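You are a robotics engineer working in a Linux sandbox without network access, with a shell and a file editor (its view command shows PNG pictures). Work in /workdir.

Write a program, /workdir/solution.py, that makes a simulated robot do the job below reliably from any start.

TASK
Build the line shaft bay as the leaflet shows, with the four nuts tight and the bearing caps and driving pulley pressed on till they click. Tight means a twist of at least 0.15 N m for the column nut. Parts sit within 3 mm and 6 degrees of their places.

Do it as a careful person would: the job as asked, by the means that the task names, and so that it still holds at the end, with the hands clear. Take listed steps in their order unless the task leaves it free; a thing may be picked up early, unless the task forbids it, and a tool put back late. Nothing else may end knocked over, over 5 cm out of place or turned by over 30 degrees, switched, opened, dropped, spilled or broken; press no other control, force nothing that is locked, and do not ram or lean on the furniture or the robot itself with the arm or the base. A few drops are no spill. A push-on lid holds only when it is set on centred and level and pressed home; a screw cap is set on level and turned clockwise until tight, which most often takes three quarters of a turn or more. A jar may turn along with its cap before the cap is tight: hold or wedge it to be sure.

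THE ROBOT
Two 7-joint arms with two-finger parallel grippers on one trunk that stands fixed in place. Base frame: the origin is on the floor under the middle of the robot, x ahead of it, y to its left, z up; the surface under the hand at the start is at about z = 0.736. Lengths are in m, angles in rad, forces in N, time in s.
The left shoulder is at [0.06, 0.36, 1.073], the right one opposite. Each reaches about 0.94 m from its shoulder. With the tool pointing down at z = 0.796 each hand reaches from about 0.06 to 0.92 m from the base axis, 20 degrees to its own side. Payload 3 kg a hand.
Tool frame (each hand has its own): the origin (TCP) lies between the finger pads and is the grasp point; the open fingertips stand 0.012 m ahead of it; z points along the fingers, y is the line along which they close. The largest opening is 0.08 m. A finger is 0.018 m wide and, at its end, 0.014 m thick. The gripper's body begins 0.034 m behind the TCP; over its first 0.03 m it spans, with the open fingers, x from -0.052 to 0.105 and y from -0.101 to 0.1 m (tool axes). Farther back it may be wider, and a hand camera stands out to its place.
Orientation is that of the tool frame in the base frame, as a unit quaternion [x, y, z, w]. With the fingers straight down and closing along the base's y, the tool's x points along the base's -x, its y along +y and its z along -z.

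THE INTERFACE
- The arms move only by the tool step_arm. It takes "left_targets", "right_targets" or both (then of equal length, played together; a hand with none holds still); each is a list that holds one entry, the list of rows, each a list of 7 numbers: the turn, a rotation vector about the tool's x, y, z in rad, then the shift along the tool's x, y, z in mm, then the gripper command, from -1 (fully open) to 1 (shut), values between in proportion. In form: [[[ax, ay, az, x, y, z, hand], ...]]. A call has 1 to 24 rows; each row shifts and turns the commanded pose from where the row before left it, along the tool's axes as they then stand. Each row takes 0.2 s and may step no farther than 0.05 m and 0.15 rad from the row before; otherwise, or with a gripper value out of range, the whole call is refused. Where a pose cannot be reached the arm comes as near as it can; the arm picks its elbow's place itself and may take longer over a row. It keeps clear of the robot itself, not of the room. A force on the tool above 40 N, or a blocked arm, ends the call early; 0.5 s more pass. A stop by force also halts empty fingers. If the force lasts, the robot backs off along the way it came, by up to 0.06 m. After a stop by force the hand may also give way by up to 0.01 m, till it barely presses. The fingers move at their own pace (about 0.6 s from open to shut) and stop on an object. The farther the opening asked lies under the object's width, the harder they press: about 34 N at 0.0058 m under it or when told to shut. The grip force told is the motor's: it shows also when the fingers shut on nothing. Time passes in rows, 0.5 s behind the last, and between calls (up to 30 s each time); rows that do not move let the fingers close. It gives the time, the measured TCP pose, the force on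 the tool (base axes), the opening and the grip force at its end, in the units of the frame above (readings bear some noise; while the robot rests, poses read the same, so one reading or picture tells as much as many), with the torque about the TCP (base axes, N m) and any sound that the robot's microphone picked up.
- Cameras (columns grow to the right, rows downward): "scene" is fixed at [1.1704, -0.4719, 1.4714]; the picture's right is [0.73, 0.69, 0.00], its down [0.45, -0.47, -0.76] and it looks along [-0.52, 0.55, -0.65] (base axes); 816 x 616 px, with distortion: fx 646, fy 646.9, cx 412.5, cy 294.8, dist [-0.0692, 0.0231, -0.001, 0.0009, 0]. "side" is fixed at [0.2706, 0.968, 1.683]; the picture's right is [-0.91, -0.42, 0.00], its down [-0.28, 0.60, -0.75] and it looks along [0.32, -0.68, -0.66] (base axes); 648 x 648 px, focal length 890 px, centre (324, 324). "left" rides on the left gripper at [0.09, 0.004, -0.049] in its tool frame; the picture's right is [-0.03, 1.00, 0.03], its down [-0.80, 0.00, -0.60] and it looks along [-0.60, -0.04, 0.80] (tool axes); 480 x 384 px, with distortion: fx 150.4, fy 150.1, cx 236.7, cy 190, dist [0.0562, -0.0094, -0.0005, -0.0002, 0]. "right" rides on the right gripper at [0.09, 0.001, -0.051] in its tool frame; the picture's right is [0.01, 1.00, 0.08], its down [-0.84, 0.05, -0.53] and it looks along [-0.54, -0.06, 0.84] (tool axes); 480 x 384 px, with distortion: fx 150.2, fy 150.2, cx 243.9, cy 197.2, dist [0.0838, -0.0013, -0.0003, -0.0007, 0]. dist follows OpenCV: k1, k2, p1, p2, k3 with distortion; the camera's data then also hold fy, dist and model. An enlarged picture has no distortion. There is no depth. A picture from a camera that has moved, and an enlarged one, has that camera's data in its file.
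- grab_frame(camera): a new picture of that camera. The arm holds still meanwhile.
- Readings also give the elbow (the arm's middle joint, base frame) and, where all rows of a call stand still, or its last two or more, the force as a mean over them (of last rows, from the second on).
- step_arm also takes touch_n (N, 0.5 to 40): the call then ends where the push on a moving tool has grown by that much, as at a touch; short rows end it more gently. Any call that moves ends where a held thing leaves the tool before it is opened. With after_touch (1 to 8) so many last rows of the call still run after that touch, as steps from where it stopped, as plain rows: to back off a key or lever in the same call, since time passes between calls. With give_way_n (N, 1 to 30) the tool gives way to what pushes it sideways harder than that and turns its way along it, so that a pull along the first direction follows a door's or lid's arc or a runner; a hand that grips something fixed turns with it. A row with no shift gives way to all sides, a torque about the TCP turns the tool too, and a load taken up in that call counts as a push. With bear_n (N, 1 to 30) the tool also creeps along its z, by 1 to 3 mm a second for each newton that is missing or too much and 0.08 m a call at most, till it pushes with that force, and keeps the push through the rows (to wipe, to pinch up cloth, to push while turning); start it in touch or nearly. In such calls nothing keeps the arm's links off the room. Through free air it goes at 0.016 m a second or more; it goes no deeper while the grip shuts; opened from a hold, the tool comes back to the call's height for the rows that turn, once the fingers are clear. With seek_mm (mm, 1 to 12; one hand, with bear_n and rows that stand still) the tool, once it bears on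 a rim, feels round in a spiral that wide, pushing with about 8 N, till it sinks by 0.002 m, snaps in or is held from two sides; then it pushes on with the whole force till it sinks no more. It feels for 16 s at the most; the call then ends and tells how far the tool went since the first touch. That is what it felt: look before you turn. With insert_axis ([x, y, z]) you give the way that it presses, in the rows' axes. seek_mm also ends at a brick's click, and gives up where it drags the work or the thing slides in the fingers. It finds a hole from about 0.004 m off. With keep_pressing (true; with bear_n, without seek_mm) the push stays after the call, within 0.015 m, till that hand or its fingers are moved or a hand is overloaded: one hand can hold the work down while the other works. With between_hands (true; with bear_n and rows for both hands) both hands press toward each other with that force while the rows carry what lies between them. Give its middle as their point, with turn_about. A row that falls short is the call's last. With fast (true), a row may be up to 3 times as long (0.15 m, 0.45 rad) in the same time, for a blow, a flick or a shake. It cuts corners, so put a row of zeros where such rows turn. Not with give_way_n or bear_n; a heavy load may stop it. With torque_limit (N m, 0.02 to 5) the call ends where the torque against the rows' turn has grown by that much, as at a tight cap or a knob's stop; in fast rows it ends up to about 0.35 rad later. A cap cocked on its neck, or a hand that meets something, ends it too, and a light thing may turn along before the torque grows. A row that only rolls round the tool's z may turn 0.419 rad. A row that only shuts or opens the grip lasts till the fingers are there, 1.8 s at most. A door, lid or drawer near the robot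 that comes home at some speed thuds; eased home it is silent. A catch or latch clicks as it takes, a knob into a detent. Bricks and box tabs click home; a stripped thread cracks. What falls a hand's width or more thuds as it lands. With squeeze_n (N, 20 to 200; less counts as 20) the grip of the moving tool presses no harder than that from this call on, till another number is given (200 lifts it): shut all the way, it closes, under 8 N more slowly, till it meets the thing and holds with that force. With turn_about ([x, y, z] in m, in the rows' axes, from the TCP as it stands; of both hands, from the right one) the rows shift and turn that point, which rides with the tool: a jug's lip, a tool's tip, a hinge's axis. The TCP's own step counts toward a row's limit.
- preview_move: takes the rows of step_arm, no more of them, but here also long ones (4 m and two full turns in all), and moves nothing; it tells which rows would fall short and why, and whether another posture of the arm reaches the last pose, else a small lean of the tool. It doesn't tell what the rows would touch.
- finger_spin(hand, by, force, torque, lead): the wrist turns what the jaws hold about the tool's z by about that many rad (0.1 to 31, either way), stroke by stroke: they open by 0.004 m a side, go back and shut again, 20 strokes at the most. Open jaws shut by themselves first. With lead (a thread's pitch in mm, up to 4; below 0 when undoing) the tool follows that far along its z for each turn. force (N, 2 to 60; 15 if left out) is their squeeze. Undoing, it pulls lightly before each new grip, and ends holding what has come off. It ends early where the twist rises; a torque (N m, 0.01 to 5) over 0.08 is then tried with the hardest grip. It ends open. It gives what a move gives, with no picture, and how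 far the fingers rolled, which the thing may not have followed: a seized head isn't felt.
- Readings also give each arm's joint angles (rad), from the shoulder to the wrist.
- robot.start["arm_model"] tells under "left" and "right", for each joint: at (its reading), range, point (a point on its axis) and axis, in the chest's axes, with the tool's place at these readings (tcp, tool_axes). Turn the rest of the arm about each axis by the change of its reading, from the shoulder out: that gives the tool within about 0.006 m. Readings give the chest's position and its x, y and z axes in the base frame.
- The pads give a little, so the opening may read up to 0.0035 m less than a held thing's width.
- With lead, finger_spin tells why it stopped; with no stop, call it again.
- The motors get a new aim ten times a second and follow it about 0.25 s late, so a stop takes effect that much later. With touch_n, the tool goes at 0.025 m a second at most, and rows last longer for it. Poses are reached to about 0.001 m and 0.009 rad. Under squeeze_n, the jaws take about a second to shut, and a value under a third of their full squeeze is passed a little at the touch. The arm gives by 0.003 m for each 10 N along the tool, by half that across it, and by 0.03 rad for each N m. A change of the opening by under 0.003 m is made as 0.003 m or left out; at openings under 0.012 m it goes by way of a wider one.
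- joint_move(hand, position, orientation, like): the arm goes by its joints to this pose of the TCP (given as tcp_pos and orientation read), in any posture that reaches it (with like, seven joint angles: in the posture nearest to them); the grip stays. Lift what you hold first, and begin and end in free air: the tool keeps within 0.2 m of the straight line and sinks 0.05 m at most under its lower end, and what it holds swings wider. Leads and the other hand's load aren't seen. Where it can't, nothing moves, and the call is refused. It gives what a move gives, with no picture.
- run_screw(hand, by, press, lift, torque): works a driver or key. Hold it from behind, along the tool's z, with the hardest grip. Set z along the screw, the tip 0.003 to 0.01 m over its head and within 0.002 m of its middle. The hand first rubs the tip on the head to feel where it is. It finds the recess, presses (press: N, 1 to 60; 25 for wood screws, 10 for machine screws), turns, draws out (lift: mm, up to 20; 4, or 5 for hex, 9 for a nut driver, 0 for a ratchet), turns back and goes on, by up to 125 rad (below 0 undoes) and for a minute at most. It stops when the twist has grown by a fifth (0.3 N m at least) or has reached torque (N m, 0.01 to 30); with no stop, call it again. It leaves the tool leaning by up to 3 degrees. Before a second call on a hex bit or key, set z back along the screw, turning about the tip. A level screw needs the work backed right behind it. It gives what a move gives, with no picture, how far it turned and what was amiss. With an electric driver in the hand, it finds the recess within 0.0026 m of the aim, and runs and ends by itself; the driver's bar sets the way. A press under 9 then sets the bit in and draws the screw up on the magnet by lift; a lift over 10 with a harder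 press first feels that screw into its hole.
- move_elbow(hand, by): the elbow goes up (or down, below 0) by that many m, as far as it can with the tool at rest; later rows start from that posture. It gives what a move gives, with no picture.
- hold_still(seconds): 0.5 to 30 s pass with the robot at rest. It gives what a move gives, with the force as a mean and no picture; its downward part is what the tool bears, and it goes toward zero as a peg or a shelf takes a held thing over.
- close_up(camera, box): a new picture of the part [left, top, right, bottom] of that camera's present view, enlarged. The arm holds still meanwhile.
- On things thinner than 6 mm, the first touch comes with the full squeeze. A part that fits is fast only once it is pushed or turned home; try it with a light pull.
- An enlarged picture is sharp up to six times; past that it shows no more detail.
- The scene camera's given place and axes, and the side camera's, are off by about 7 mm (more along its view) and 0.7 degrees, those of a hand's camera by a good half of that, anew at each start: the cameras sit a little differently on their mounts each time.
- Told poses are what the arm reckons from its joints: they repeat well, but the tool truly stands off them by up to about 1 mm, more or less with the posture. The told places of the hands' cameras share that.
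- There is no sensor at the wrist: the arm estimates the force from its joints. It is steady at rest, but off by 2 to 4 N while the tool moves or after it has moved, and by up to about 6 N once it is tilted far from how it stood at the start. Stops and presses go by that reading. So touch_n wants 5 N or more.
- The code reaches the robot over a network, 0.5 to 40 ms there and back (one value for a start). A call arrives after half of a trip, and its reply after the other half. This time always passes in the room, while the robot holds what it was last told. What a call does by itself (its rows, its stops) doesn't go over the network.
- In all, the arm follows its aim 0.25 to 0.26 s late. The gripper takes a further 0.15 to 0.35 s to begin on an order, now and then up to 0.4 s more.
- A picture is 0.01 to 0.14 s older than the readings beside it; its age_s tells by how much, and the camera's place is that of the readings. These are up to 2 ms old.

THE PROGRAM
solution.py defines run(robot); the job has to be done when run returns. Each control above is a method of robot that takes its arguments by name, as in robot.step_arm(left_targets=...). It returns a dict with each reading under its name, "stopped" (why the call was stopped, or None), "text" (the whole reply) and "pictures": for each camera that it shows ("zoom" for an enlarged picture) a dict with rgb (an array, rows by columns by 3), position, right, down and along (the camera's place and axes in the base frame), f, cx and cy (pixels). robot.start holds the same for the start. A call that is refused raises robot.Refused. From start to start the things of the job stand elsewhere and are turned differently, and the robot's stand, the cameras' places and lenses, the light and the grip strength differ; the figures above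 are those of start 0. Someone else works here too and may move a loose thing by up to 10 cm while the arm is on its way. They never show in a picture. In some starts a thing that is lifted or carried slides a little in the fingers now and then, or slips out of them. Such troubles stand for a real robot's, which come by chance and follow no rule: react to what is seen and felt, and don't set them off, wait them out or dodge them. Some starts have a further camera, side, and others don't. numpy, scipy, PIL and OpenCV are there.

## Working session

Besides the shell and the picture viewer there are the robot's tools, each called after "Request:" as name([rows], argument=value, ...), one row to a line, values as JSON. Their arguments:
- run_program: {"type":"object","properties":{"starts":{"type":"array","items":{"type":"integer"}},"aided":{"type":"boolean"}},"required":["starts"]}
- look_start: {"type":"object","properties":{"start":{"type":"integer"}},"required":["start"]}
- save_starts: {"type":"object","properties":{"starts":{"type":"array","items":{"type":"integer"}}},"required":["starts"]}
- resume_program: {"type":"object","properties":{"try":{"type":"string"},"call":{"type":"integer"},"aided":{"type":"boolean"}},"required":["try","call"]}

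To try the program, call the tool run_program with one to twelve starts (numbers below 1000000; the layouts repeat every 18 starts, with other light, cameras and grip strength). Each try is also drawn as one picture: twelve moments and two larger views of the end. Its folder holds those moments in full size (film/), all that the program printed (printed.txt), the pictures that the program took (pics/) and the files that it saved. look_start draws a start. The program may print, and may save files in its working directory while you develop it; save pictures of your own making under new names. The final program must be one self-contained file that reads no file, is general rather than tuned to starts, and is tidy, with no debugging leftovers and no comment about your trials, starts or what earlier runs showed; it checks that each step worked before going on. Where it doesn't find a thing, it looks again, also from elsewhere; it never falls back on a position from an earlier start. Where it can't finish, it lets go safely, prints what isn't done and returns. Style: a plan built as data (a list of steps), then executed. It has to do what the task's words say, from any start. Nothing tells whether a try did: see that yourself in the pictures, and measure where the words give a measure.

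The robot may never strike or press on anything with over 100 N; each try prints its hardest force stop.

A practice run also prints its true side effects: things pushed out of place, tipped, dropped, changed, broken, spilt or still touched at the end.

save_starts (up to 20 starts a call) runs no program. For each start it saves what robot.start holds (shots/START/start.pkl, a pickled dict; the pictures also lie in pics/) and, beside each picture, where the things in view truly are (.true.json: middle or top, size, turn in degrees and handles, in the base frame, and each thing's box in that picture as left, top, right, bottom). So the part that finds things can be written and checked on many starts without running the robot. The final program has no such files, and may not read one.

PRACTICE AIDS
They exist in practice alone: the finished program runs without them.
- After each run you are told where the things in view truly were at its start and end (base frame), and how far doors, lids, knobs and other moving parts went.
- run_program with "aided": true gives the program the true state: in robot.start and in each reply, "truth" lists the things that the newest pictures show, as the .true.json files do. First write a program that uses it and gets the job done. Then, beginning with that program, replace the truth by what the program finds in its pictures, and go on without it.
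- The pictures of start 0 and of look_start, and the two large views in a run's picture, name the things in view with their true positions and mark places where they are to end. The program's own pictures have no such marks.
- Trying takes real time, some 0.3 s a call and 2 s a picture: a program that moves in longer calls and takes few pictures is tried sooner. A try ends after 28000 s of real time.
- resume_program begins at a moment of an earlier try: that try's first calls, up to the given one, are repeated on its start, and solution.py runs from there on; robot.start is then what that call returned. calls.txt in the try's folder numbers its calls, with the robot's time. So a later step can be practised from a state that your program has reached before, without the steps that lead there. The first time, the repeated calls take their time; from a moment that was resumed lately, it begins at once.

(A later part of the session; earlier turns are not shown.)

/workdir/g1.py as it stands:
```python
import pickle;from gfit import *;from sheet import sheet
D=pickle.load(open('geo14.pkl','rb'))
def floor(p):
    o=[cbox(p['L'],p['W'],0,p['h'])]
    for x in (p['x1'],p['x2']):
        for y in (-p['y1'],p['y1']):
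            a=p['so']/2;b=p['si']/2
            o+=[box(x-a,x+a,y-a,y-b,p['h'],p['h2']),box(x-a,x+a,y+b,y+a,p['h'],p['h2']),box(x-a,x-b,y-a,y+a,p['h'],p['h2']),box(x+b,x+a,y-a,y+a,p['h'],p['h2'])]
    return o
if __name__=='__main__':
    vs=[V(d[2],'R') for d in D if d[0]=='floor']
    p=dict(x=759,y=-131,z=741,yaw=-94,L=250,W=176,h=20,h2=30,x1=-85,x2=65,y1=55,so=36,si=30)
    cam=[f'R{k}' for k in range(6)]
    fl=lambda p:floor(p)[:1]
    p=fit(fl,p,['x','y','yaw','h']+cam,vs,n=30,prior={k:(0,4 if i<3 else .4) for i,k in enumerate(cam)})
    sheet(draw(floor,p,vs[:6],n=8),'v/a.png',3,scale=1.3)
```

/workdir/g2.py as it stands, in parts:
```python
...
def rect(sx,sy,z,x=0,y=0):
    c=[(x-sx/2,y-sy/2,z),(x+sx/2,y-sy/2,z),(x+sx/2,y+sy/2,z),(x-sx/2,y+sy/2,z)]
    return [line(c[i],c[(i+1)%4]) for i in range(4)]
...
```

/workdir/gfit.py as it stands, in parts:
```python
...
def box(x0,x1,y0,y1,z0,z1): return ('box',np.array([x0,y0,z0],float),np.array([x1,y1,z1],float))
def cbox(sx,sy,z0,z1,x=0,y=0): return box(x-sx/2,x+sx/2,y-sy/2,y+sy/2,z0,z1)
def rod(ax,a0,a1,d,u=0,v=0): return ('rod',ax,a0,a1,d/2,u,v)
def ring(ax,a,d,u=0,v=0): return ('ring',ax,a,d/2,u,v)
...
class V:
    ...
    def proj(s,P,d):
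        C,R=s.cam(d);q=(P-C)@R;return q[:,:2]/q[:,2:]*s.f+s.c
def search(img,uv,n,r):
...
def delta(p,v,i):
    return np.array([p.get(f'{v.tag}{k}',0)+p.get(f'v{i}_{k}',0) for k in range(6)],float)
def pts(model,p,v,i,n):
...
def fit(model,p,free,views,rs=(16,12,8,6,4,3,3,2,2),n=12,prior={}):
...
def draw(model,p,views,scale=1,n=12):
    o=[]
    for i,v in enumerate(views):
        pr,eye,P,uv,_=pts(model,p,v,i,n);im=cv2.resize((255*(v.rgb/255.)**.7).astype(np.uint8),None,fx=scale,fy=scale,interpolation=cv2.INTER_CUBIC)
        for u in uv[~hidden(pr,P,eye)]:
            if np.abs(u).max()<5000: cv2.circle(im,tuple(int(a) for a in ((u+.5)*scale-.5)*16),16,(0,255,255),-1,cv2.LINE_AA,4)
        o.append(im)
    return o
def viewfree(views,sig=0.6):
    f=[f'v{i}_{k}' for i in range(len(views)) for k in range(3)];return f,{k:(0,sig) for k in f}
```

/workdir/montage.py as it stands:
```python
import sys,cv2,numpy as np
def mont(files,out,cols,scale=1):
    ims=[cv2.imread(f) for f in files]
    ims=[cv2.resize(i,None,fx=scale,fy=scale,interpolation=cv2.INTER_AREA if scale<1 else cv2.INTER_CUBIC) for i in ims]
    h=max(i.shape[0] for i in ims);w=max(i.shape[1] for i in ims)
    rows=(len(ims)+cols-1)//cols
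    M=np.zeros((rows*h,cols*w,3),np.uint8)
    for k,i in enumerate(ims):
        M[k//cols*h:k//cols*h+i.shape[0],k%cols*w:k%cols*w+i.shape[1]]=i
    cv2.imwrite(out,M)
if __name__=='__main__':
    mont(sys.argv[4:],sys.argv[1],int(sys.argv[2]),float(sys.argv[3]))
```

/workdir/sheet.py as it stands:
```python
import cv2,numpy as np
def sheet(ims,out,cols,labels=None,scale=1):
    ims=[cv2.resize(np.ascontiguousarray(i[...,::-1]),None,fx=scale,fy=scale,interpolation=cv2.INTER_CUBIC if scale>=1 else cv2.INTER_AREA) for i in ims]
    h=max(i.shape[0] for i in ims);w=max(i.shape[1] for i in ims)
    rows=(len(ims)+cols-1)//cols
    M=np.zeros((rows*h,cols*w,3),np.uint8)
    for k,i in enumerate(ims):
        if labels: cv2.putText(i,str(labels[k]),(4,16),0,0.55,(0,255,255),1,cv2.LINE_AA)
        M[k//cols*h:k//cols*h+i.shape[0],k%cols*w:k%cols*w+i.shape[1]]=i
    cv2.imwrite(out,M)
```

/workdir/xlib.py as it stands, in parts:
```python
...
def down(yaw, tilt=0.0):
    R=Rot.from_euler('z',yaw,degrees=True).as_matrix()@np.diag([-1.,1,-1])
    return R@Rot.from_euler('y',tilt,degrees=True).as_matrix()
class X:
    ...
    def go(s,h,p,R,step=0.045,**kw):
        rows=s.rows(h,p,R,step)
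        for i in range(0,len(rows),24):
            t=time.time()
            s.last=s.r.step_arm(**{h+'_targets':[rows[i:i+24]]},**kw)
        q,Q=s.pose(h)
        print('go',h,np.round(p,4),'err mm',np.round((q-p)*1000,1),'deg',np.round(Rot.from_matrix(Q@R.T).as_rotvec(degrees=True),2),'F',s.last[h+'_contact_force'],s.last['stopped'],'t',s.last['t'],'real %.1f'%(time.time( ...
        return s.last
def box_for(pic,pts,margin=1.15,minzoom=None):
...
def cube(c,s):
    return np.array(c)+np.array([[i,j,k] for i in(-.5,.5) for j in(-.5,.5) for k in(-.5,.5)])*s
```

View /workdir/v/a.png

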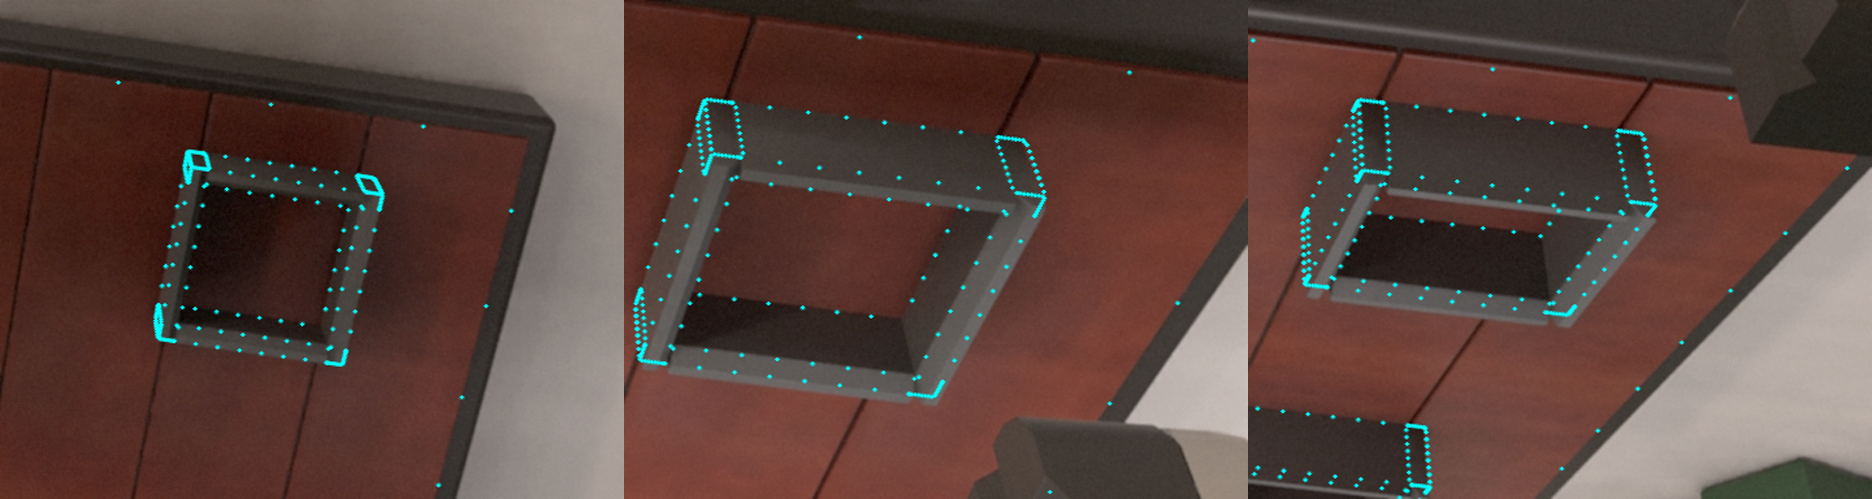

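```bash
cd /workdir; sed -i 's|return q\[:,:2\]/q\[:,2:\]\*s.f+s.c|return q[:,:2]/q[:,2:]*s.f*(1+d[6]/100)+s.c|; s|for k in range(6)\],float)|for k in range(7)],float)|' gfit.py; cat > g3.py <<'E'
from g2 import *
def floor3(p):
    o=rect(p['PL'],p['PW'],p['h'])
    for x in (-p['x2'],p['x2']):
        for y in (-p['y1'],p['y1']):
            a=p['so']/2;b=p['si']/2;m=p['sr']/2
            o+=rect(p['so'],p['so'],p['h'],x,y)+rect(p['si'],p['si'],p['h'],x,y)+rect(p['sr'],p['sr'],p['h3'],x,y)+rect(p['si'],p['si'],p['h2'],x,y)
    return o
def occ(p):
    o=[]
    for x in (-p['x2'],p['x2']):
        for y in (-p['y1'],p['y1']):
            a=p['so']/2;b=p['si']/2
            o+=[box(x-a,x+a,y-a,y-b,p['h']-1,p['h2']+.3),box(x-a,x+a,y+b,y+a,p['h']-1,p['h2']+.3),box(x-a,x-b,y-a,y+a,p['h']-1,p['h2']+.3),box(x+b,x+a,y-a,y+a,p['h']-1,p['h2']+.3)]
    return o
if __name__=='__main__':
  vs=[V(d[2],'R') for d in D if d[0]=='floor'];ss=[V(d[2],'R') for d in D if d[0]=='sock']
  for v in vs+ss:
    r=v.rgb.astype(np.float32); v.img=cv2.GaussianBlur(np.dstack([np.clip((r[...,0]-r[...,1])/(r.sum(2)+30)*600,30,130),np.minimum(r[...,1],60)*2]),(0,0),.8)
  p=pickle.load(open('p_floor.pkl','rb'));p.update(h3=30,sr=32,PL=240.5)
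  O=occ(p);h0=gfit.hidden;gfit.hidden=lambda pr,P,eye:h0(O,P,eye,.4)
  cam=[f'R{k}' for k in range(6)]
  vf,pr=viewfree(vs+ss,0.5)
  for extra in ([],['R6']):
    q=fit(floor3,p,['x','y','yaw','h','h2','h3','sr','x2','y1','so','si','PL','PW']+cam+extra+vf,vs+ss,rs=(4,3,3,2,2),n=8,prior=pr)
    if not extra: pickle.dump(q,open('p_floor3.pkl','wb'));sheet(draw(floor3,q,vs+ss,n=8)[-3:],'v/a.png',3,scale=1.3)
E
python3 g3.py
cat > g4.py <<'E'
from g2 import *
cal={k:v for k,v in pickle.load(open('p_floor3.pkl','rb')).items() if k[0]=='R'}
def col(p): return [cbox(p['fw'],p['fw'],0,p['fh']),rod(2,p['fh'],p['fh']+3,p['bd']),rod(2,p['fh'],p['c0'],p['sd']),cbox(p['cw'],p['cw'],p['c0'],p['c1']),rod(2,p['c1'],p['top'],p['st'])]
vs=[V(D[i][2],'R') for i in (43,46,49,44,45,47,50,51,48)]
p=dict(cal,x=842,y=-382,z=741,yaw=-73,fw=28,fh=14,bd=24,sd=18,c0=103,c1=108,cw=26,top=133,st=6)
p=fit(col,p,['x','y','yaw','z','fh','c0','c1','top'],vs[:3],rs=(8,6,4,3))
vf,pr=viewfree(vs,0.5)
p=fit(col,p,['x','y','yaw','z','fw','fh','bd','sd','c0','c1','cw','top','st']+vf,vs,prior=pr)
o=draw(col,p,vs)[3:7]
def shaft(p):
    o=[rod(0,p['e0'],p['e1'],p['d'])]+[rod(0,p[k],p[k]+p['cw'],p['cd']) for k in ('k1','k2','k3')]
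    return o+[rod(0,p['s0'],p['s1'],p['d1']),rod(0,p['s1'],p['s2'],p['d2']),rod(0,p['s2'],p['s3'],p['d3']),rod(0,p['m0'],p['m1'],p['md'])]
vs=[V(d[2],'R') for d in D if d[0] in('shaftL','shaftR','shaft')]
p=dict(cal,x=692,y=-404,z=774,yaw=236,e0=-105,e1=105,d=10,cw=4,cd=17,k1=-79,k2=50,k3=83,s0=-66,s1=-56,s2=-46,s3=-36,d1=42,d2=34,d3=26,m0=10,m1=38,md=32)
p=fit(lambda p:shaft(p)[:1],p,['x','y','yaw'],vs,rs=(8,6,4))
o+=draw(shaft,p,[V(D[i][2],'R') for i in (31,32,20,21)])
pickle.dump(p,open('p_shaft.pkl','wb'))
sheet(o,'v/b.png',4)
E
python3 g4.py
```

```text
inl 0.65 med 0.5 x=759.71(±0.2) y=-131.70(±0.2) yaw=-94.22 h=19.81(±0.9) h2=27.73(±0.9) h3=30.67(±0.9) sr=32.04 x2=75.74(±0.2) y1=55.24 so=34.94(±0.2) si=28.66 PL=240.55(±0.5) PW=168.71(±0.4) R0=-2.35(±0.5) R1=-3.20(±0.7) R2=-13.24(±0.7) R3=0.08 R4=0.25 R5=0.21
inl 0.64 med 0.51 x=759.73(±0.2) y=-131.71(±0.2) yaw=-94.21 h=19.98(±1.0) h2=27.90(±0.9) h3=30.69(±0.9) sr=31.91 x2=75.74(±0.2) y1=55.25 so=34.92(±0.2) si=28.65 PL=240.54(±0.5) PW=168.73(±0.4) R0=-2.39(±0.5) R1=-2.88(±0.8) R2=-12.65(±1.0) R3=0.12 R4=0.26 R5=0.21 R6=-0.31(±0.4)
inl 0.47 med 0.47 x=841.88 y=-382.36 yaw=-73.03(±0.5) z=741.42(±0.3) fh=13.03(±0.3) c0=100.59(±0.4) c1=107.15(±0.4) top=131.72(±0.3)
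inl 0.62 med 0.3 x=841.76(±0.3) y=-382.28(±0.2) yaw=-72.58(±0.2) z=741.33(±0.4) fw=27.87 fh=13.34(±0.2) bd=24.02 sd=16.41(±0.2) c0=99.61(±0.3) c1=104.18(±0.3) cw=23.61 top=131.72(±0.3) st=5.79
inl 0.37 med 0.77 x=691.51 y=-404.79 yaw=235.68
```

View /workdir/v/b.png

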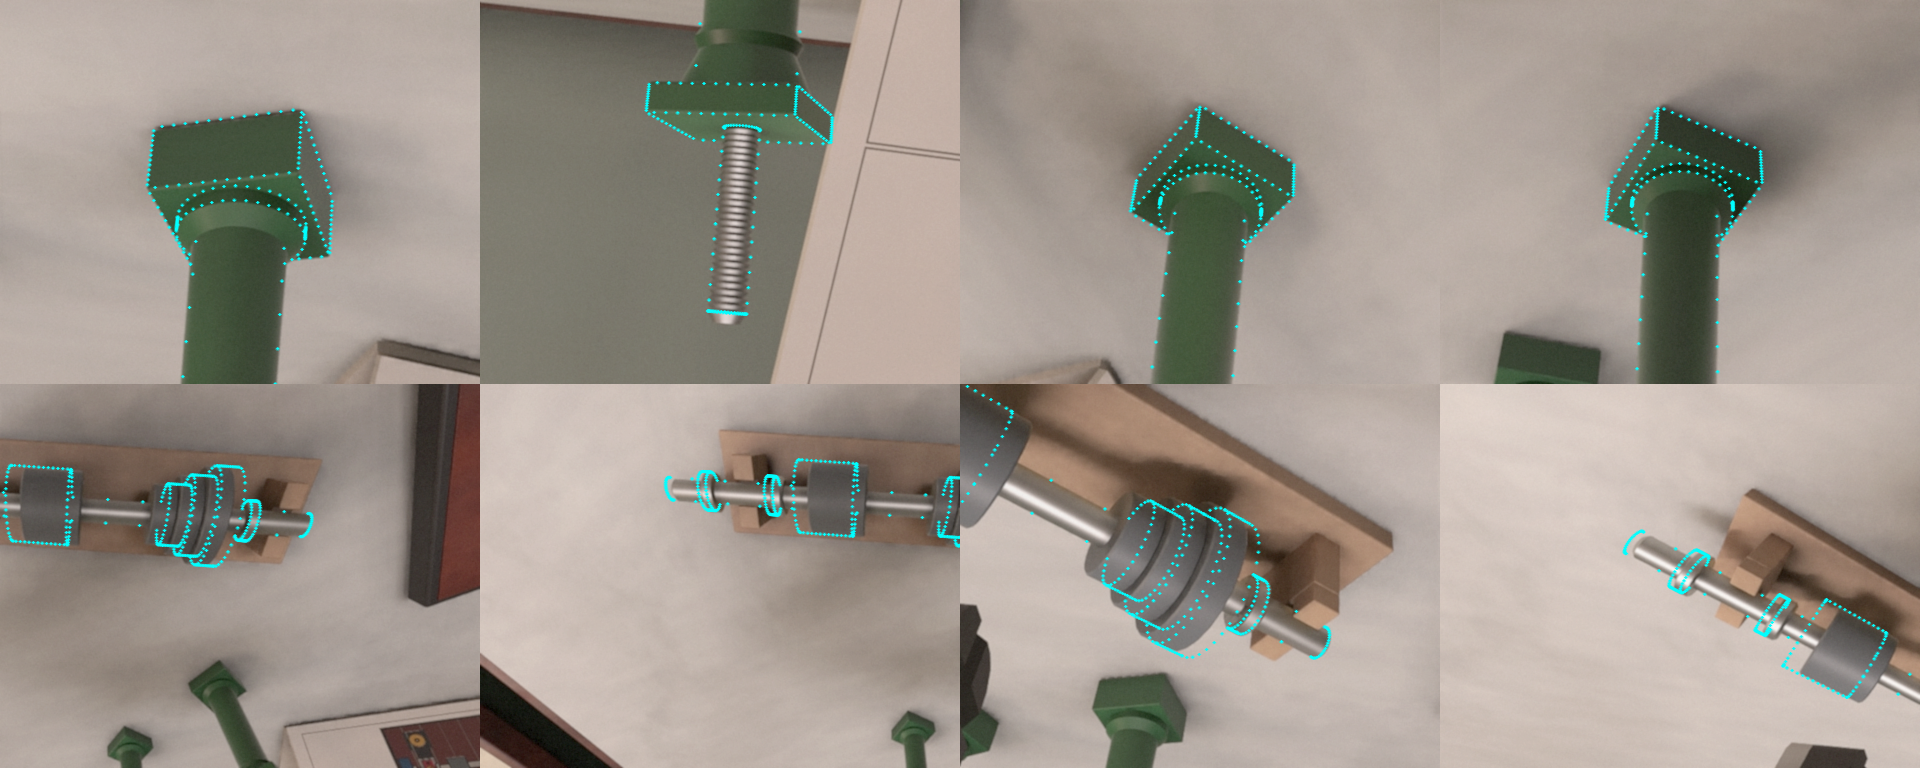

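```bash
cd /workdir; cat > g5.py <<'E'
from g2 import *
cal={k:v for k,v in pickle.load(open('p_floor3.pkl','rb')).items() if k[0]=='R'}
def shaft(p):
    o=[rod(0,-p['e1'],p['e1'],p['d'])]+[rod(0,p[k],p[k]+p['cw'],p['cd']) for k in ('k1','k2','k3')]
    return o+[rod(0,p['s0'],p['s1'],p['d1']),rod(0,p['s1'],p['s2'],p['d2']),rod(0,p['s2'],p['s3'],p['d3']),rod(0,p['m0'],p['m1'],p['md'])]
vs=[V(D[i][2],'R') for i in (31,32,20,21,24,25,28,30,33,37,38,22)]
p=dict(cal,x=691.5,y=-404.8,z=774,yaw=235.7,e1=104,d=10,cw=4,cd=17,k1=-78,k2=50,k3=82,s0=-62,s1=-52,s2=-42,s3=-32,d1=42,d2=34,d3=26,m0=6,m1=33,md=32)
vf,pr=viewfree(vs,0.5)
p=fit(shaft,p,'x y z yaw e1 d cw cd k1 k2 k3 s0 s1 s2 s3 d1 d2 d3 m0 m1 md'.split()+vf,vs,prior=pr,rs=(10,8,6,4,3,3,2,2))
o=draw(shaft,p,vs)[:4]
def pul(p): return [rod(0,-p['w'],p['w'],p['D'])]+[ring(0,s*p['w'],p['Di']) for s in(-1,1)]+[ring(0,s*p['hw'],p[k]) for s in(-1,1) for k in('hd','bd')]
vs=[V(D[i][2],'R') for i in (19,23,27,29)]
# triangulate the middle by hand-picked pixels
A=np.zeros((3,3));b=np.zeros(3)
for v,uv in zip(vs,[(273,268),(306,236),(235,254),(301,170)]):
    C,R=v.cam(delta(cal,v,0));d=R@np.r_[(uv-v.c)/v.f,1];d/=np.linalg.norm(d);M=np.eye(3)-np.outer(d,d);A+=M;b+=M@C
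c=np.linalg.solve(A,b);print(c)
p=dict(cal,x=c[0],y=c[1],z=c[2],yaw=-95,w=8,D=50,Di=45,hw=8,hd=18,bd=11)
p=fit(lambda p:pul(p)[:1],p,'x y z yaw w D'.split(),vs,n=20)
vf,pr=viewfree(vs,0.5)
p=fit(pul,p,'x y z yaw w D Di hw hd bd'.split()+vf,vs,prior=pr,rs=(6,4,3,3,2,2))
o+=draw(pul,p,vs)
def nut(p): return [rod(2,0,p['h'],p['D']),ring(2,p['h'],p['b'])]
vs=[V(d[2],'R') for d in D if d[0]=='nut']
p=dict(cal,x=597,y=-98,z=741,yaw=0,h=16,D=24,b=7)
vf,pr=viewfree(vs,0.5)
p=fit(nut,p,'x y h D b'.split()+vf,vs,prior=pr)
o+=draw(nut,p,vs)
sheet(o,'v/b.png',4)
E
python3 g5.py
```

```text
inl 0.61 med 0.47 x=692.88(±0.3) y=-403.68(±0.2) z=773.22(±0.3) yaw=235.75 e1=103.96(±0.2) d=9.88(±0.2) cw=4.11 cd=17.77 k1=-77.90(±0.2) k2=52.92(±0.2) k3=82.77(±0.2) s0=-60.44(±0.2) s1=-49.23(±0.2) s2=-38.21(±0.2) s3=-27.57(±0.2) d1=41.66(±0.2) d2=34.02(±0.2) d3=25.74(±0.2) m0=5.49(±0.2) m1=33.12(±0.2) md=31.90
[ 591.58118043 -322.11029472  773.47319611]
inl 0.69 med 0.41 x=592.49 y=-322.25 z=770.96(±0.2) yaw=-95.19(±0.3) w=8.54 D=51.89
inl 0.64 med 0.38 x=592.46(±0.3) y=-322.33(±0.3) z=770.93(±0.5) yaw=-95.04(±0.3) w=8.65 D=51.87(±0.2) Di=46.05(±0.4) hw=8.00(±1000.0) hd=18.00(±1000.0) bd=11.00(±1000.0)
inl 0.54 med 0.52 x=596.74(±0.3) y=-97.53(±0.3) h=15.02(±0.3) D=23.73 b=6.75
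```

View /workdir/v/b.png

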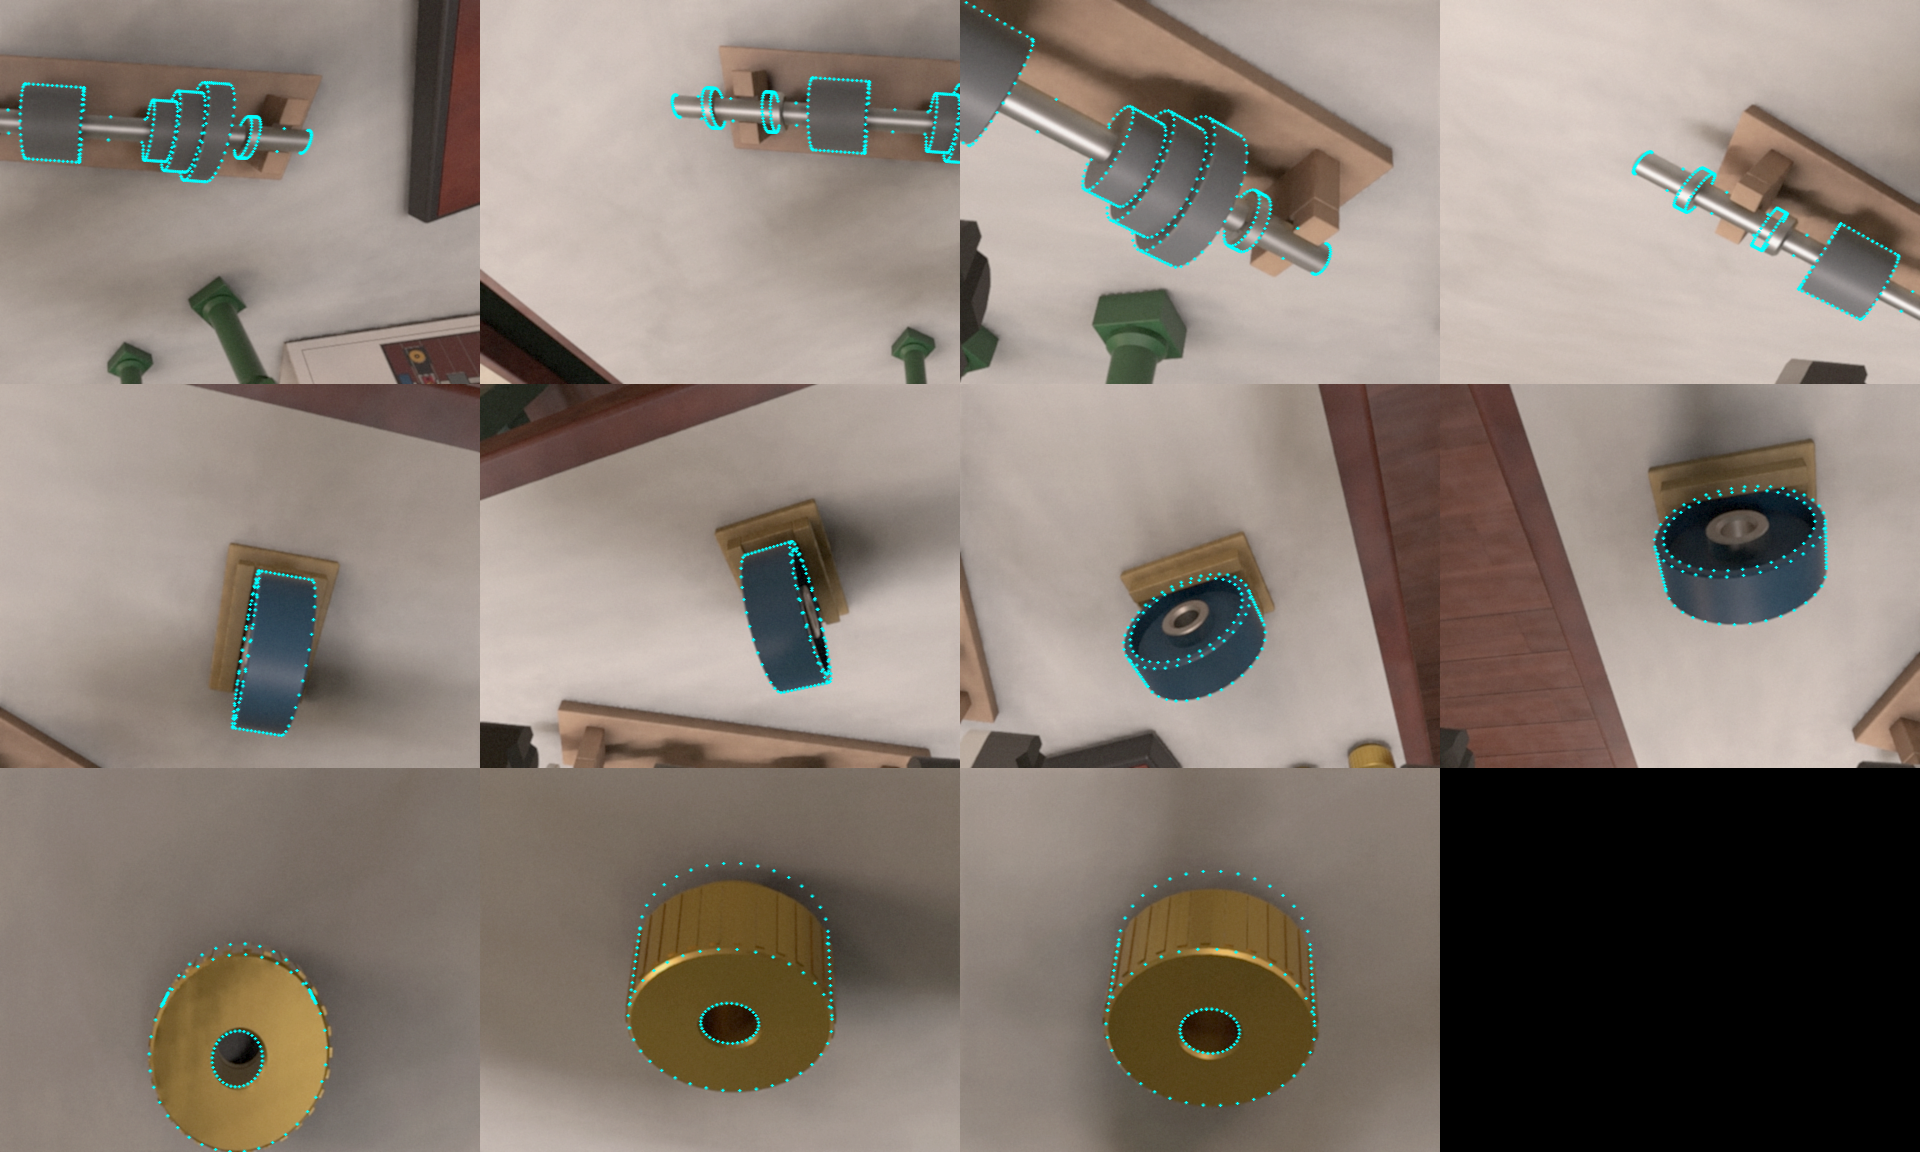

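```bash
cd /workdir; cat > g6.py <<'E'
from g2 import *
cal={k:v for k,v in pickle.load(open('p_floor3.pkl','rb')).items() if k[0]=='R'}
def shaft(p):
    o=[rod(0,-p['e1'],p['e1'],p['d'])]+[rod(0,p[k],p[k]+p['cw'],p['cd']) for k in ('k1','k2','k3')]
    return o+[rod(0,p['s0'],p['s1'],p['d1']),rod(0,p['s1'],p['s2'],p['d2']),rod(0,p['s2'],p['s3'],p['d3']),rod(0,p['m0'],p['m1'],p['md'])]
vs=[V(D[i][2],'R') for i in (31,32,20,21,24,25,28,30,33,37,38,22)]
p=dict(cal,x=692.9,y=-403.7,z=773.2,yaw=235.75,e1=104,d=10,cw=4.5,cd=18,k1=-77,k2=49,k3=82.5,s0=-60.5,s1=-49.2,s2=-38.2,s3=-27.5,d1=42,d2=34,d3=26,m0=5.5,m1=33,md=32)
vf,pr=viewfree(vs,0.5)
p=fit(shaft,p,'x y z yaw e1 d cw cd k1 k2 k3 s0 s1 s2 s3 d1 d2 d3 m0 m1 md'.split()+vf,vs,prior=pr,rs=(6,4,3,3,2,2))
o=draw(shaft,p,vs)[4:6]
def nut(p): return [rod(2,p['h0'],p['h'],p['D']),ring(2,p['h'],p['b'])]
vs=[V(d[2],'R') for d in D if d[0]=='nut']
p=dict(cal,x=597,y=-98,z=741,yaw=0,h=15.5,h0=4,D=24,b=7)
vf,pr=viewfree(vs,0.5)
p=fit(nut,p,'x y h h0 D b'.split()+vf,vs,prior=pr)
def pul(p): return [rod(0,-p['w'],p['w'],p['D'])]+[ring(0,s*p['w'],p['Di']) for s in(-1,1)]+[ring(0,s*p['w'],p[k]) for s in(-1,1) for k in('hd','bd')]
vs=[V(D[i][2],'R') for i in (19,23,27,29)];vf,pr=viewfree(vs,0.5)
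p=fit(pul,dict(cal,x=592.5,y=-322.3,z=771,yaw=-95,w=8.7,D=52,Di=46,hd=19,bd=11),'x y z yaw w D Di hd bd'.split()+vf,vs,prior=pr,rs=(6,4,3,3,2,2))
o+=draw(pul,p,vs)[2:]
def gird(p): return [cbox(p['W'],p['L'],0,p['h']),cbox(p['pw'],p['pl'],p['h'],p['ph'])]+[ring(2,p['h'],p['b'],0,s*p['hy']) for s in(-1,1)]
vs=[V(d[2],'L') for d in D if d[0] in('gird','girdM')]
cam=[f'L{k}' for k in range(6)];cp={k:(0,5 if i<3 else .4) for i,k in enumerate(cam)}
p=dict(x=731,y=226,z=741,yaw=-99,W=22,L=146,h=14,pw=22,pl=38,ph=22,b=8,hy=55)
p=fit(lambda p:gird(p)[:1],p,'x y yaw'.split()+cam,vs[::2],prior=cp,n=30,rs=(20,16,12,8,6,4,3))
p=fit(gird,p,'x y yaw W h pw pl ph b hy'.split()+cam,vs,prior=cp,n=20)
o+=draw(gird,p,vs)[:4]
cal={k:p[k] for k in cam}
def cap(p): return [cbox(p['W'],p['L'],0,p['h']),rod(2,p['o0'],p['o1'],p['od'])]+[ring(2,p['h'],p['b'],0,s*p['hy']) for s in(-1,1)]
vs=[V(d[2],'L') for d in D if d[0]=='cap'];vf,pr=viewfree(vs,1.)
p=dict(cal,x=787,y=102,z=741,yaw=-81,W=16,L=33,h=12,o0=16,o1=22,od=10,b=5,hy=11)
p=fit(lambda p:cap(p)[:1],p,'x y z yaw'.split()+vf,vs,prior=pr,rs=(24,20,16,12,8))
p=fit(cap,p,'x y z yaw W L h o0 o1 od b hy'.split()+vf,vs,prior=pr,rs=(8,6,4,3,3,2))
o+=draw(cap,p,vs)[1:3]
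def bear(p): return [cbox(p['W'],p['L'],0,p['h0'])]+[cbox(p['W'],(p['L']-p['g'])/2,p['h0'],p['h'],0,s*(p['L']+p['g'])/4) for s in(-1,1)]+[rod(2,p['h'],p['ph'],p['b'],0,s*p['hy']) for s in(-1,1)]
vs=[V(d[2],'L') for d in D if d[0]=='bear'];vf,pr=viewfree(vs,1.)
p=dict(cal,x=632,y=55,z=741,yaw=89,W=16,L=32,h0=10,h=21,g=11,ph=28,b=4,hy=11)
p=fit(bear,p,'x y z yaw'.split()+vf,vs,prior=pr,rs=(24,20,16,12,8))
p=fit(bear,p,'x y z yaw W L h0 h g ph b hy'.split()+vf,vs,prior=pr,rs=(12,8,6,4,3,3,2))
o+=draw(bear,p,vs)[1:3]
sheet(o,'v/b.png',4)
E
python3 g6.py
```

```text
inl 0.66 med 0.44 x=692.69(±0.3) y=-403.61(±0.2) z=773.41(±0.3) yaw=235.75 e1=103.80(±0.2) d=9.89(±0.2) cw=3.95 cd=17.84 k1=-77.67(±0.2) k2=48.36(±0.2) k3=82.71(±0.2) s0=-60.34(±0.2) s1=-49.13(±0.2) s2=-38.15(±0.2) s3=-27.60(±0.2) d1=41.69(±0.2) d2=34.01(±0.2) d3=25.71(±0.2) m0=5.53(±0.2) m1=33.09(±0.2) md=31.87
inl 0.63 med 0.41 x=596.80(±0.4) y=-97.49(±0.3) h=14.98(±0.6) h0=3.67(±0.6) D=23.89 b=6.75
inl 0.63 med 0.48 x=592.48(±0.3) y=-322.42(±0.3) z=770.85(±0.5) yaw=-95.02(±0.3) w=8.70 D=51.90(±0.2) Di=46.12(±0.3) hd=19.26(±0.3) bd=12.75(±0.4)
inl 0.63 med 0.56 x=730.94 y=225.20 yaw=-97.79(±0.3) L0=-3.94(±0.9) L1=-0.36(±0.5) L2=-5.63(±0.2) L3=0.03 L4=0.94(±0.3) L5=-0.14(±0.3)
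inl 0.67 med 0.18 x=730.78 y=225.45 yaw=-98.20(±0.3) W=23.61 h=15.92(±0.3) pw=23.48 pl=38.80 ph=22.83(±0.4) b=7.85 hy=55.05 L0=-3.43(±0.2) L1=-0.34(±0.3) L2=-7.50(±0.3) L3=-0.15 L4=0.72 L5=0.02(±0.2)
inl 0.7 med 0.39 x=788.34(±0.5) y=101.37(±0.5) z=740.37(±0.6) yaw=-80.18(±0.2)
inl 0.87 med 0.2 x=787.72(±0.7) y=101.68(±0.7) z=741.55(±1.0) yaw=-80.31(±0.2) W=15.74 L=32.95(±0.2) h=11.60(±0.2) o0=15.72(±0.2) o1=21.78(±0.2) od=11.05 b=5.09 hy=11.25
inl 0.55 med 0.74 x=632.28(±0.5) y=54.33(±0.5) z=742.87(±0.5) yaw=89.45
inl 0.77 med 0.23 x=632.23(±0.6) y=54.40(±0.6) z=742.42(±1.3) yaw=89.42 W=15.99 L=32.04(±0.3) h0=10.52(±0.2) h=21.76(±0.2) g=10.87 ph=27.69(±0.3) b=4.06 hy=11.21
```

View /workdir/v/b.png

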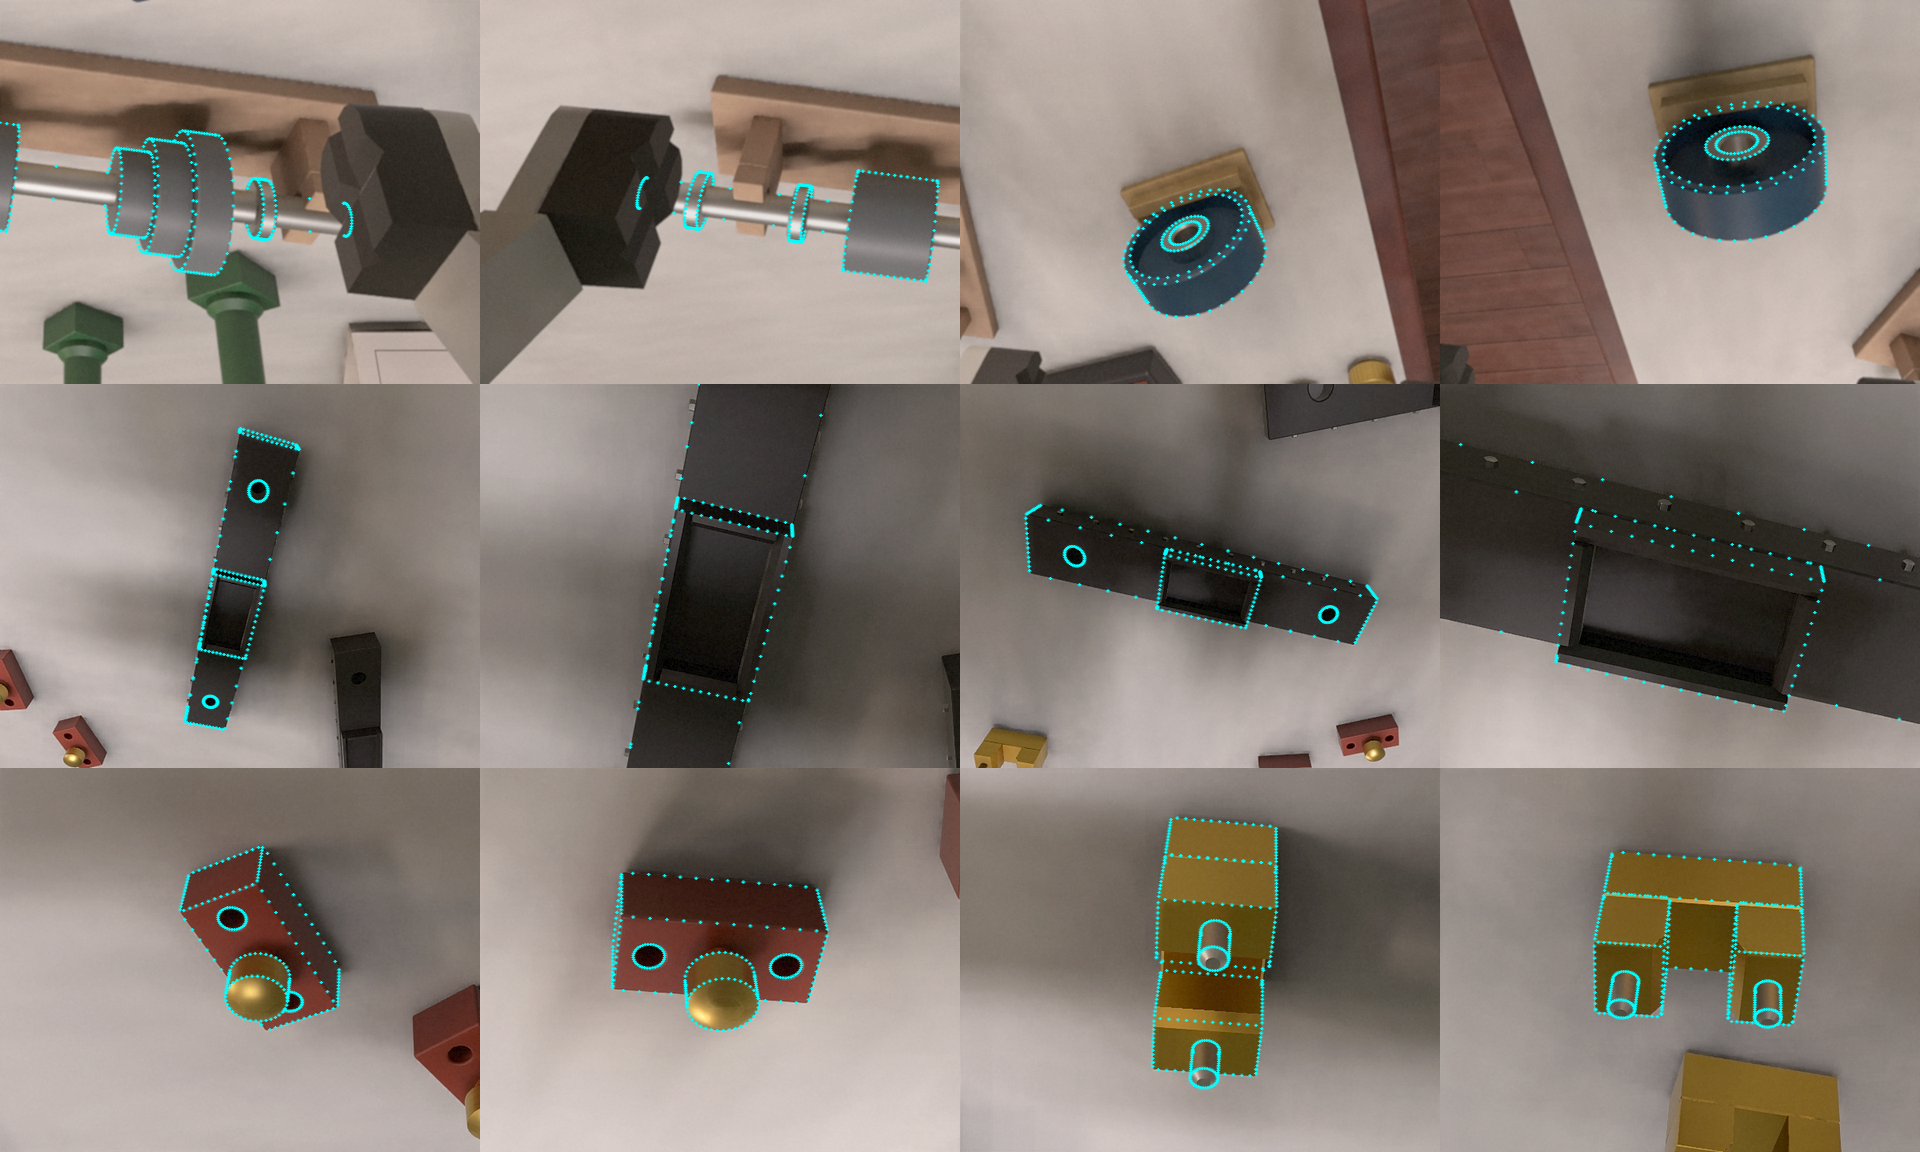

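```bash
cd /workdir
cat > solution.py <<'E'
import numpy as np, sys, os, time, pickle
sys.path.insert(0,'/workdir')
from xlib import *
def run(robot):
    x=X(robot); Z=0.741
    x.go('left',[.55,.4,1.0],down(0))
    a=np.radians(-94.2);ex=np.array([np.cos(a),np.sin(a),0]);ey=np.array([-np.sin(a),np.cos(a),0])
    s=np.array([.7597,-.131,Z])+ex*.075-ey*.055
    R=down(-4.2)
    x.go('right',s+[0,0,.1],R);x.last=robot.hold_still(seconds=.5)
    x.go('right',s+[0,0,.0335],R,step=.02)
    x.last=r=robot.step_arm(right_targets=[[[0,0,0,0,0,0,1]]]);x.grip['right']=1
    print(r['right_finger_gap'],r['right_gripper_force'],r['right_contact_force'])
    for i in range(6):
        x.last=r=robot.step_arm(right_targets=[[[0,0,0,3.3,4,0,1]]*2]);print(r['right_tcp_pos'],r['right_contact_force'],r['right_moment'],r['stopped'])
    x.last=r=robot.step_arm(right_targets=[[[0,0,0,0,0,0,-1]]]);x.grip['right']=-1
    x.go('right',s+[0,0,.2],R)
    for g in (-1,0,.6,1):
        x.grip['right']=g
        x.last=robot.step_arm(right_targets=[[[0,0,0,0,0,0,g]]])
        robot.hold_still(seconds=.5)
        robot.close_up(camera='right',box=[130,190,370,382])
    robot.grab_frame(camera='scene')
    x.go('right',[.6,-.3,.9],down(0,0))
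    x.grip['right']=0
    x.go('right',[.6,-.3,.9],down(0,0))
    x.grip['left']=0
    x.go('left',[.62,-.0,.98],down(-90,-45))
    r=robot.grab_frame(camera='left')
    robot.close_up(camera='left',box=box_for(r['pictures']['left'],cube([.6,-.3,.9],.1)))
    robot.close_up(camera='left',box=box_for(r['pictures']['left'],cube([.6,-.3,.98],.25)))
    x.go('right',[.6,-.3,.9],down(90,0))
    robot.close_up(camera='left',box=box_for(r['pictures']['left'],cube([.6,-.3,.9],.1)))
    robot.close_up(camera='left',box=box_for(r['pictures']['left'],cube([.6,-.3,.98],.25)))
E
```

```text
(no output)
```

Request:
run_program(starts=[14])

```text
start 14: the program ran to its end; ended at 36 s after 35 calls; force stops 0; side effects: none; picture: runs/006_start14/film.png
truly, at the start (base frame, m): bay floor middle [0.759, -0.131, 0.756], turned -94.0 degrees; bay column middle [0.888, 0.051, 0.808], turned -119.0 degrees; bay column middle [0.932, 0.147, 0.808], turned -147.0 degrees; bay column middle [0.842, -0.382, 0.808], turned -73.0 degrees; bay column middle [0.867, -0.465, 0.808], turned -59.0 degrees; bay girder middle [0.731, 0.226, 0.752], turned -99.0 degrees; shaft bearing middle [0.632, 0.055, 0.755], turned 89.0 degrees; bay girder middle [0.815, 0.31, 0.752], turned -75.0 degrees; shaft bearing middle [0.62, 0.108, 0.755], turned -100.0 degrees; line shaft middle [0.692, -0.404, 0.774], turned 146.0 degrees; column nut middle [0.596, -0.03, 0.749], turned -113.0 degrees; column nut middle [0.597, -0.098, 0.749], turned -96.0 degrees; column nut middle [0.603, -0.175, 0.749], turned -61.0 degrees; column nut middle [0.56, -0.181, 0.749], turned -88.0 degrees; bearing cap middle [0.832, 0.137, 0.753], turned 112.0 degrees; bearing cap middle [0.787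, 0.102, 0.753], turned -81.0 degrees
truly, at the end (base frame, m): bay floor middle [0.739, -0.098, 0.756], turned -102.0 degrees; bay column middle [0.888, 0.051, 0.808], turned -119.0 degrees; bay column middle [0.932, 0.147, 0.808], turned -147.0 degrees; bay column middle [0.842, -0.382, 0.808], turned -73.0 degrees; bay column middle [0.867, -0.465, 0.808], turned -59.0 degrees; bay girder middle [0.731, 0.226, 0.752], turned -99.0 degrees; shaft bearing middle [0.632, 0.055, 0.755], turned 89.0 degrees; bay girder middle [0.815, 0.31, 0.752], turned -75.0 degrees; shaft bearing middle [0.62, 0.108, 0.755], turned -100.0 degrees; line shaft middle [0.692, -0.404, 0.774], turned 146.0 degrees; column nut middle [0.596, -0.03, 0.749], turned -113.0 degrees; column nut middle [0.597, -0.098, 0.749], turned -96.0 degrees; column nut middle [0.603, -0.175, 0.749], turned -61.0 degrees; column nut middle [0.56, -0.181, 0.749], turned -88.0 degrees; bearing cap middle [0.832, 0.137, 0.753], turned 112.0 degrees; bearing cap middle [0.787, 0.102, 0.753], turned -81.0 degrees
go left [0.55 0.4  1.  ] err mm [-0.7 -0.9 -0.1] deg [-0.11 -0.11  0.11] F [0.6, 0.3, -0.4] None t 2.9 real 1.2 []
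go right [ 0.6994 -0.2018  0.841 ] err mm [-0.2 -0.   0.2] deg [0.13 0.34 0.07] F [-1.1, -1.2, 0.5] None t 5.0 real 0.9 []
go right [ 0.6994 -0.2018  0.7745] err mm [ 0.9 -0.2  0.1] deg [-0.34  0.01  0.07] F [0.2, 0.5, -0.2] None t 7.4 real 0.6 []
0.0348 36.3 [-0.2, 0.8, -0.1]
[0.6966, -0.1996, 0.7742] [7.1, -9.9, 0.0] [0.52, 0.39, -0.35] None
[0.6894, -0.1923, 0.7732] [6.6, -14.6, 0.1] [0.34, 0.28, -0.76] None
[0.683, -0.1835, 0.7731] [1.4, -13.9, 0.4] [0.63, 0.29, -0.74] None
[0.6778, -0.1751, 0.7732] [4.3, -13.2, 1.0] [0.48, 0.13, -0.67] None
[0.6715, -0.1666, 0.7733] [1.0, -13.8, -1.4] [0.57, 0.13, -0.71] None
[0.6656, -0.159, 0.7731] [4.8, -15.1, -0.9] [0.48, 0.11, -1.06] None
go right [ 0.6994 -0.2018  0.941 ] err mm [-0.1  9.   1.2] deg [0.12 0.22 2.14] F [-0.7, 0.3, -1.4] None t 18.1 real 1.0 []
go right [ 0.6 -0.3  0.9] err mm [-0.1 -0.6  0.3] deg [-0.11 -0.11  0.23] F [0.3, 1.4, -0.7] None t 28.3 real 0.7 []
go right [ 0.6 -0.3  0.9] err mm [ 0.8  0.4 -0.3] deg [-0.23 -0.11 -0.23] F [0.3, 0.3, -0.3] None t 29.6 real 0.5 []
go left [ 0.62 -0.    0.98] err mm [-0.4 -0.4 -0.5] deg [-0.26  0.18  0.01] F [-0.1, 1.0, -0.2] None t 32.7 real 1.3 []
go right [ 0.6 -0.3  0.9] err mm [-0.8  0.2 -0.2] deg [-0.08  0.08  0.  ] F [1.2, -1.9, -0.1] None t 35.9 real 1.2 []
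```

```bash
cd /workdir/runs/006_start14/pics; python3 ../../../montage.py ../../../v/a.png 4 1 *zoom.png
```

```text
(no output)
```

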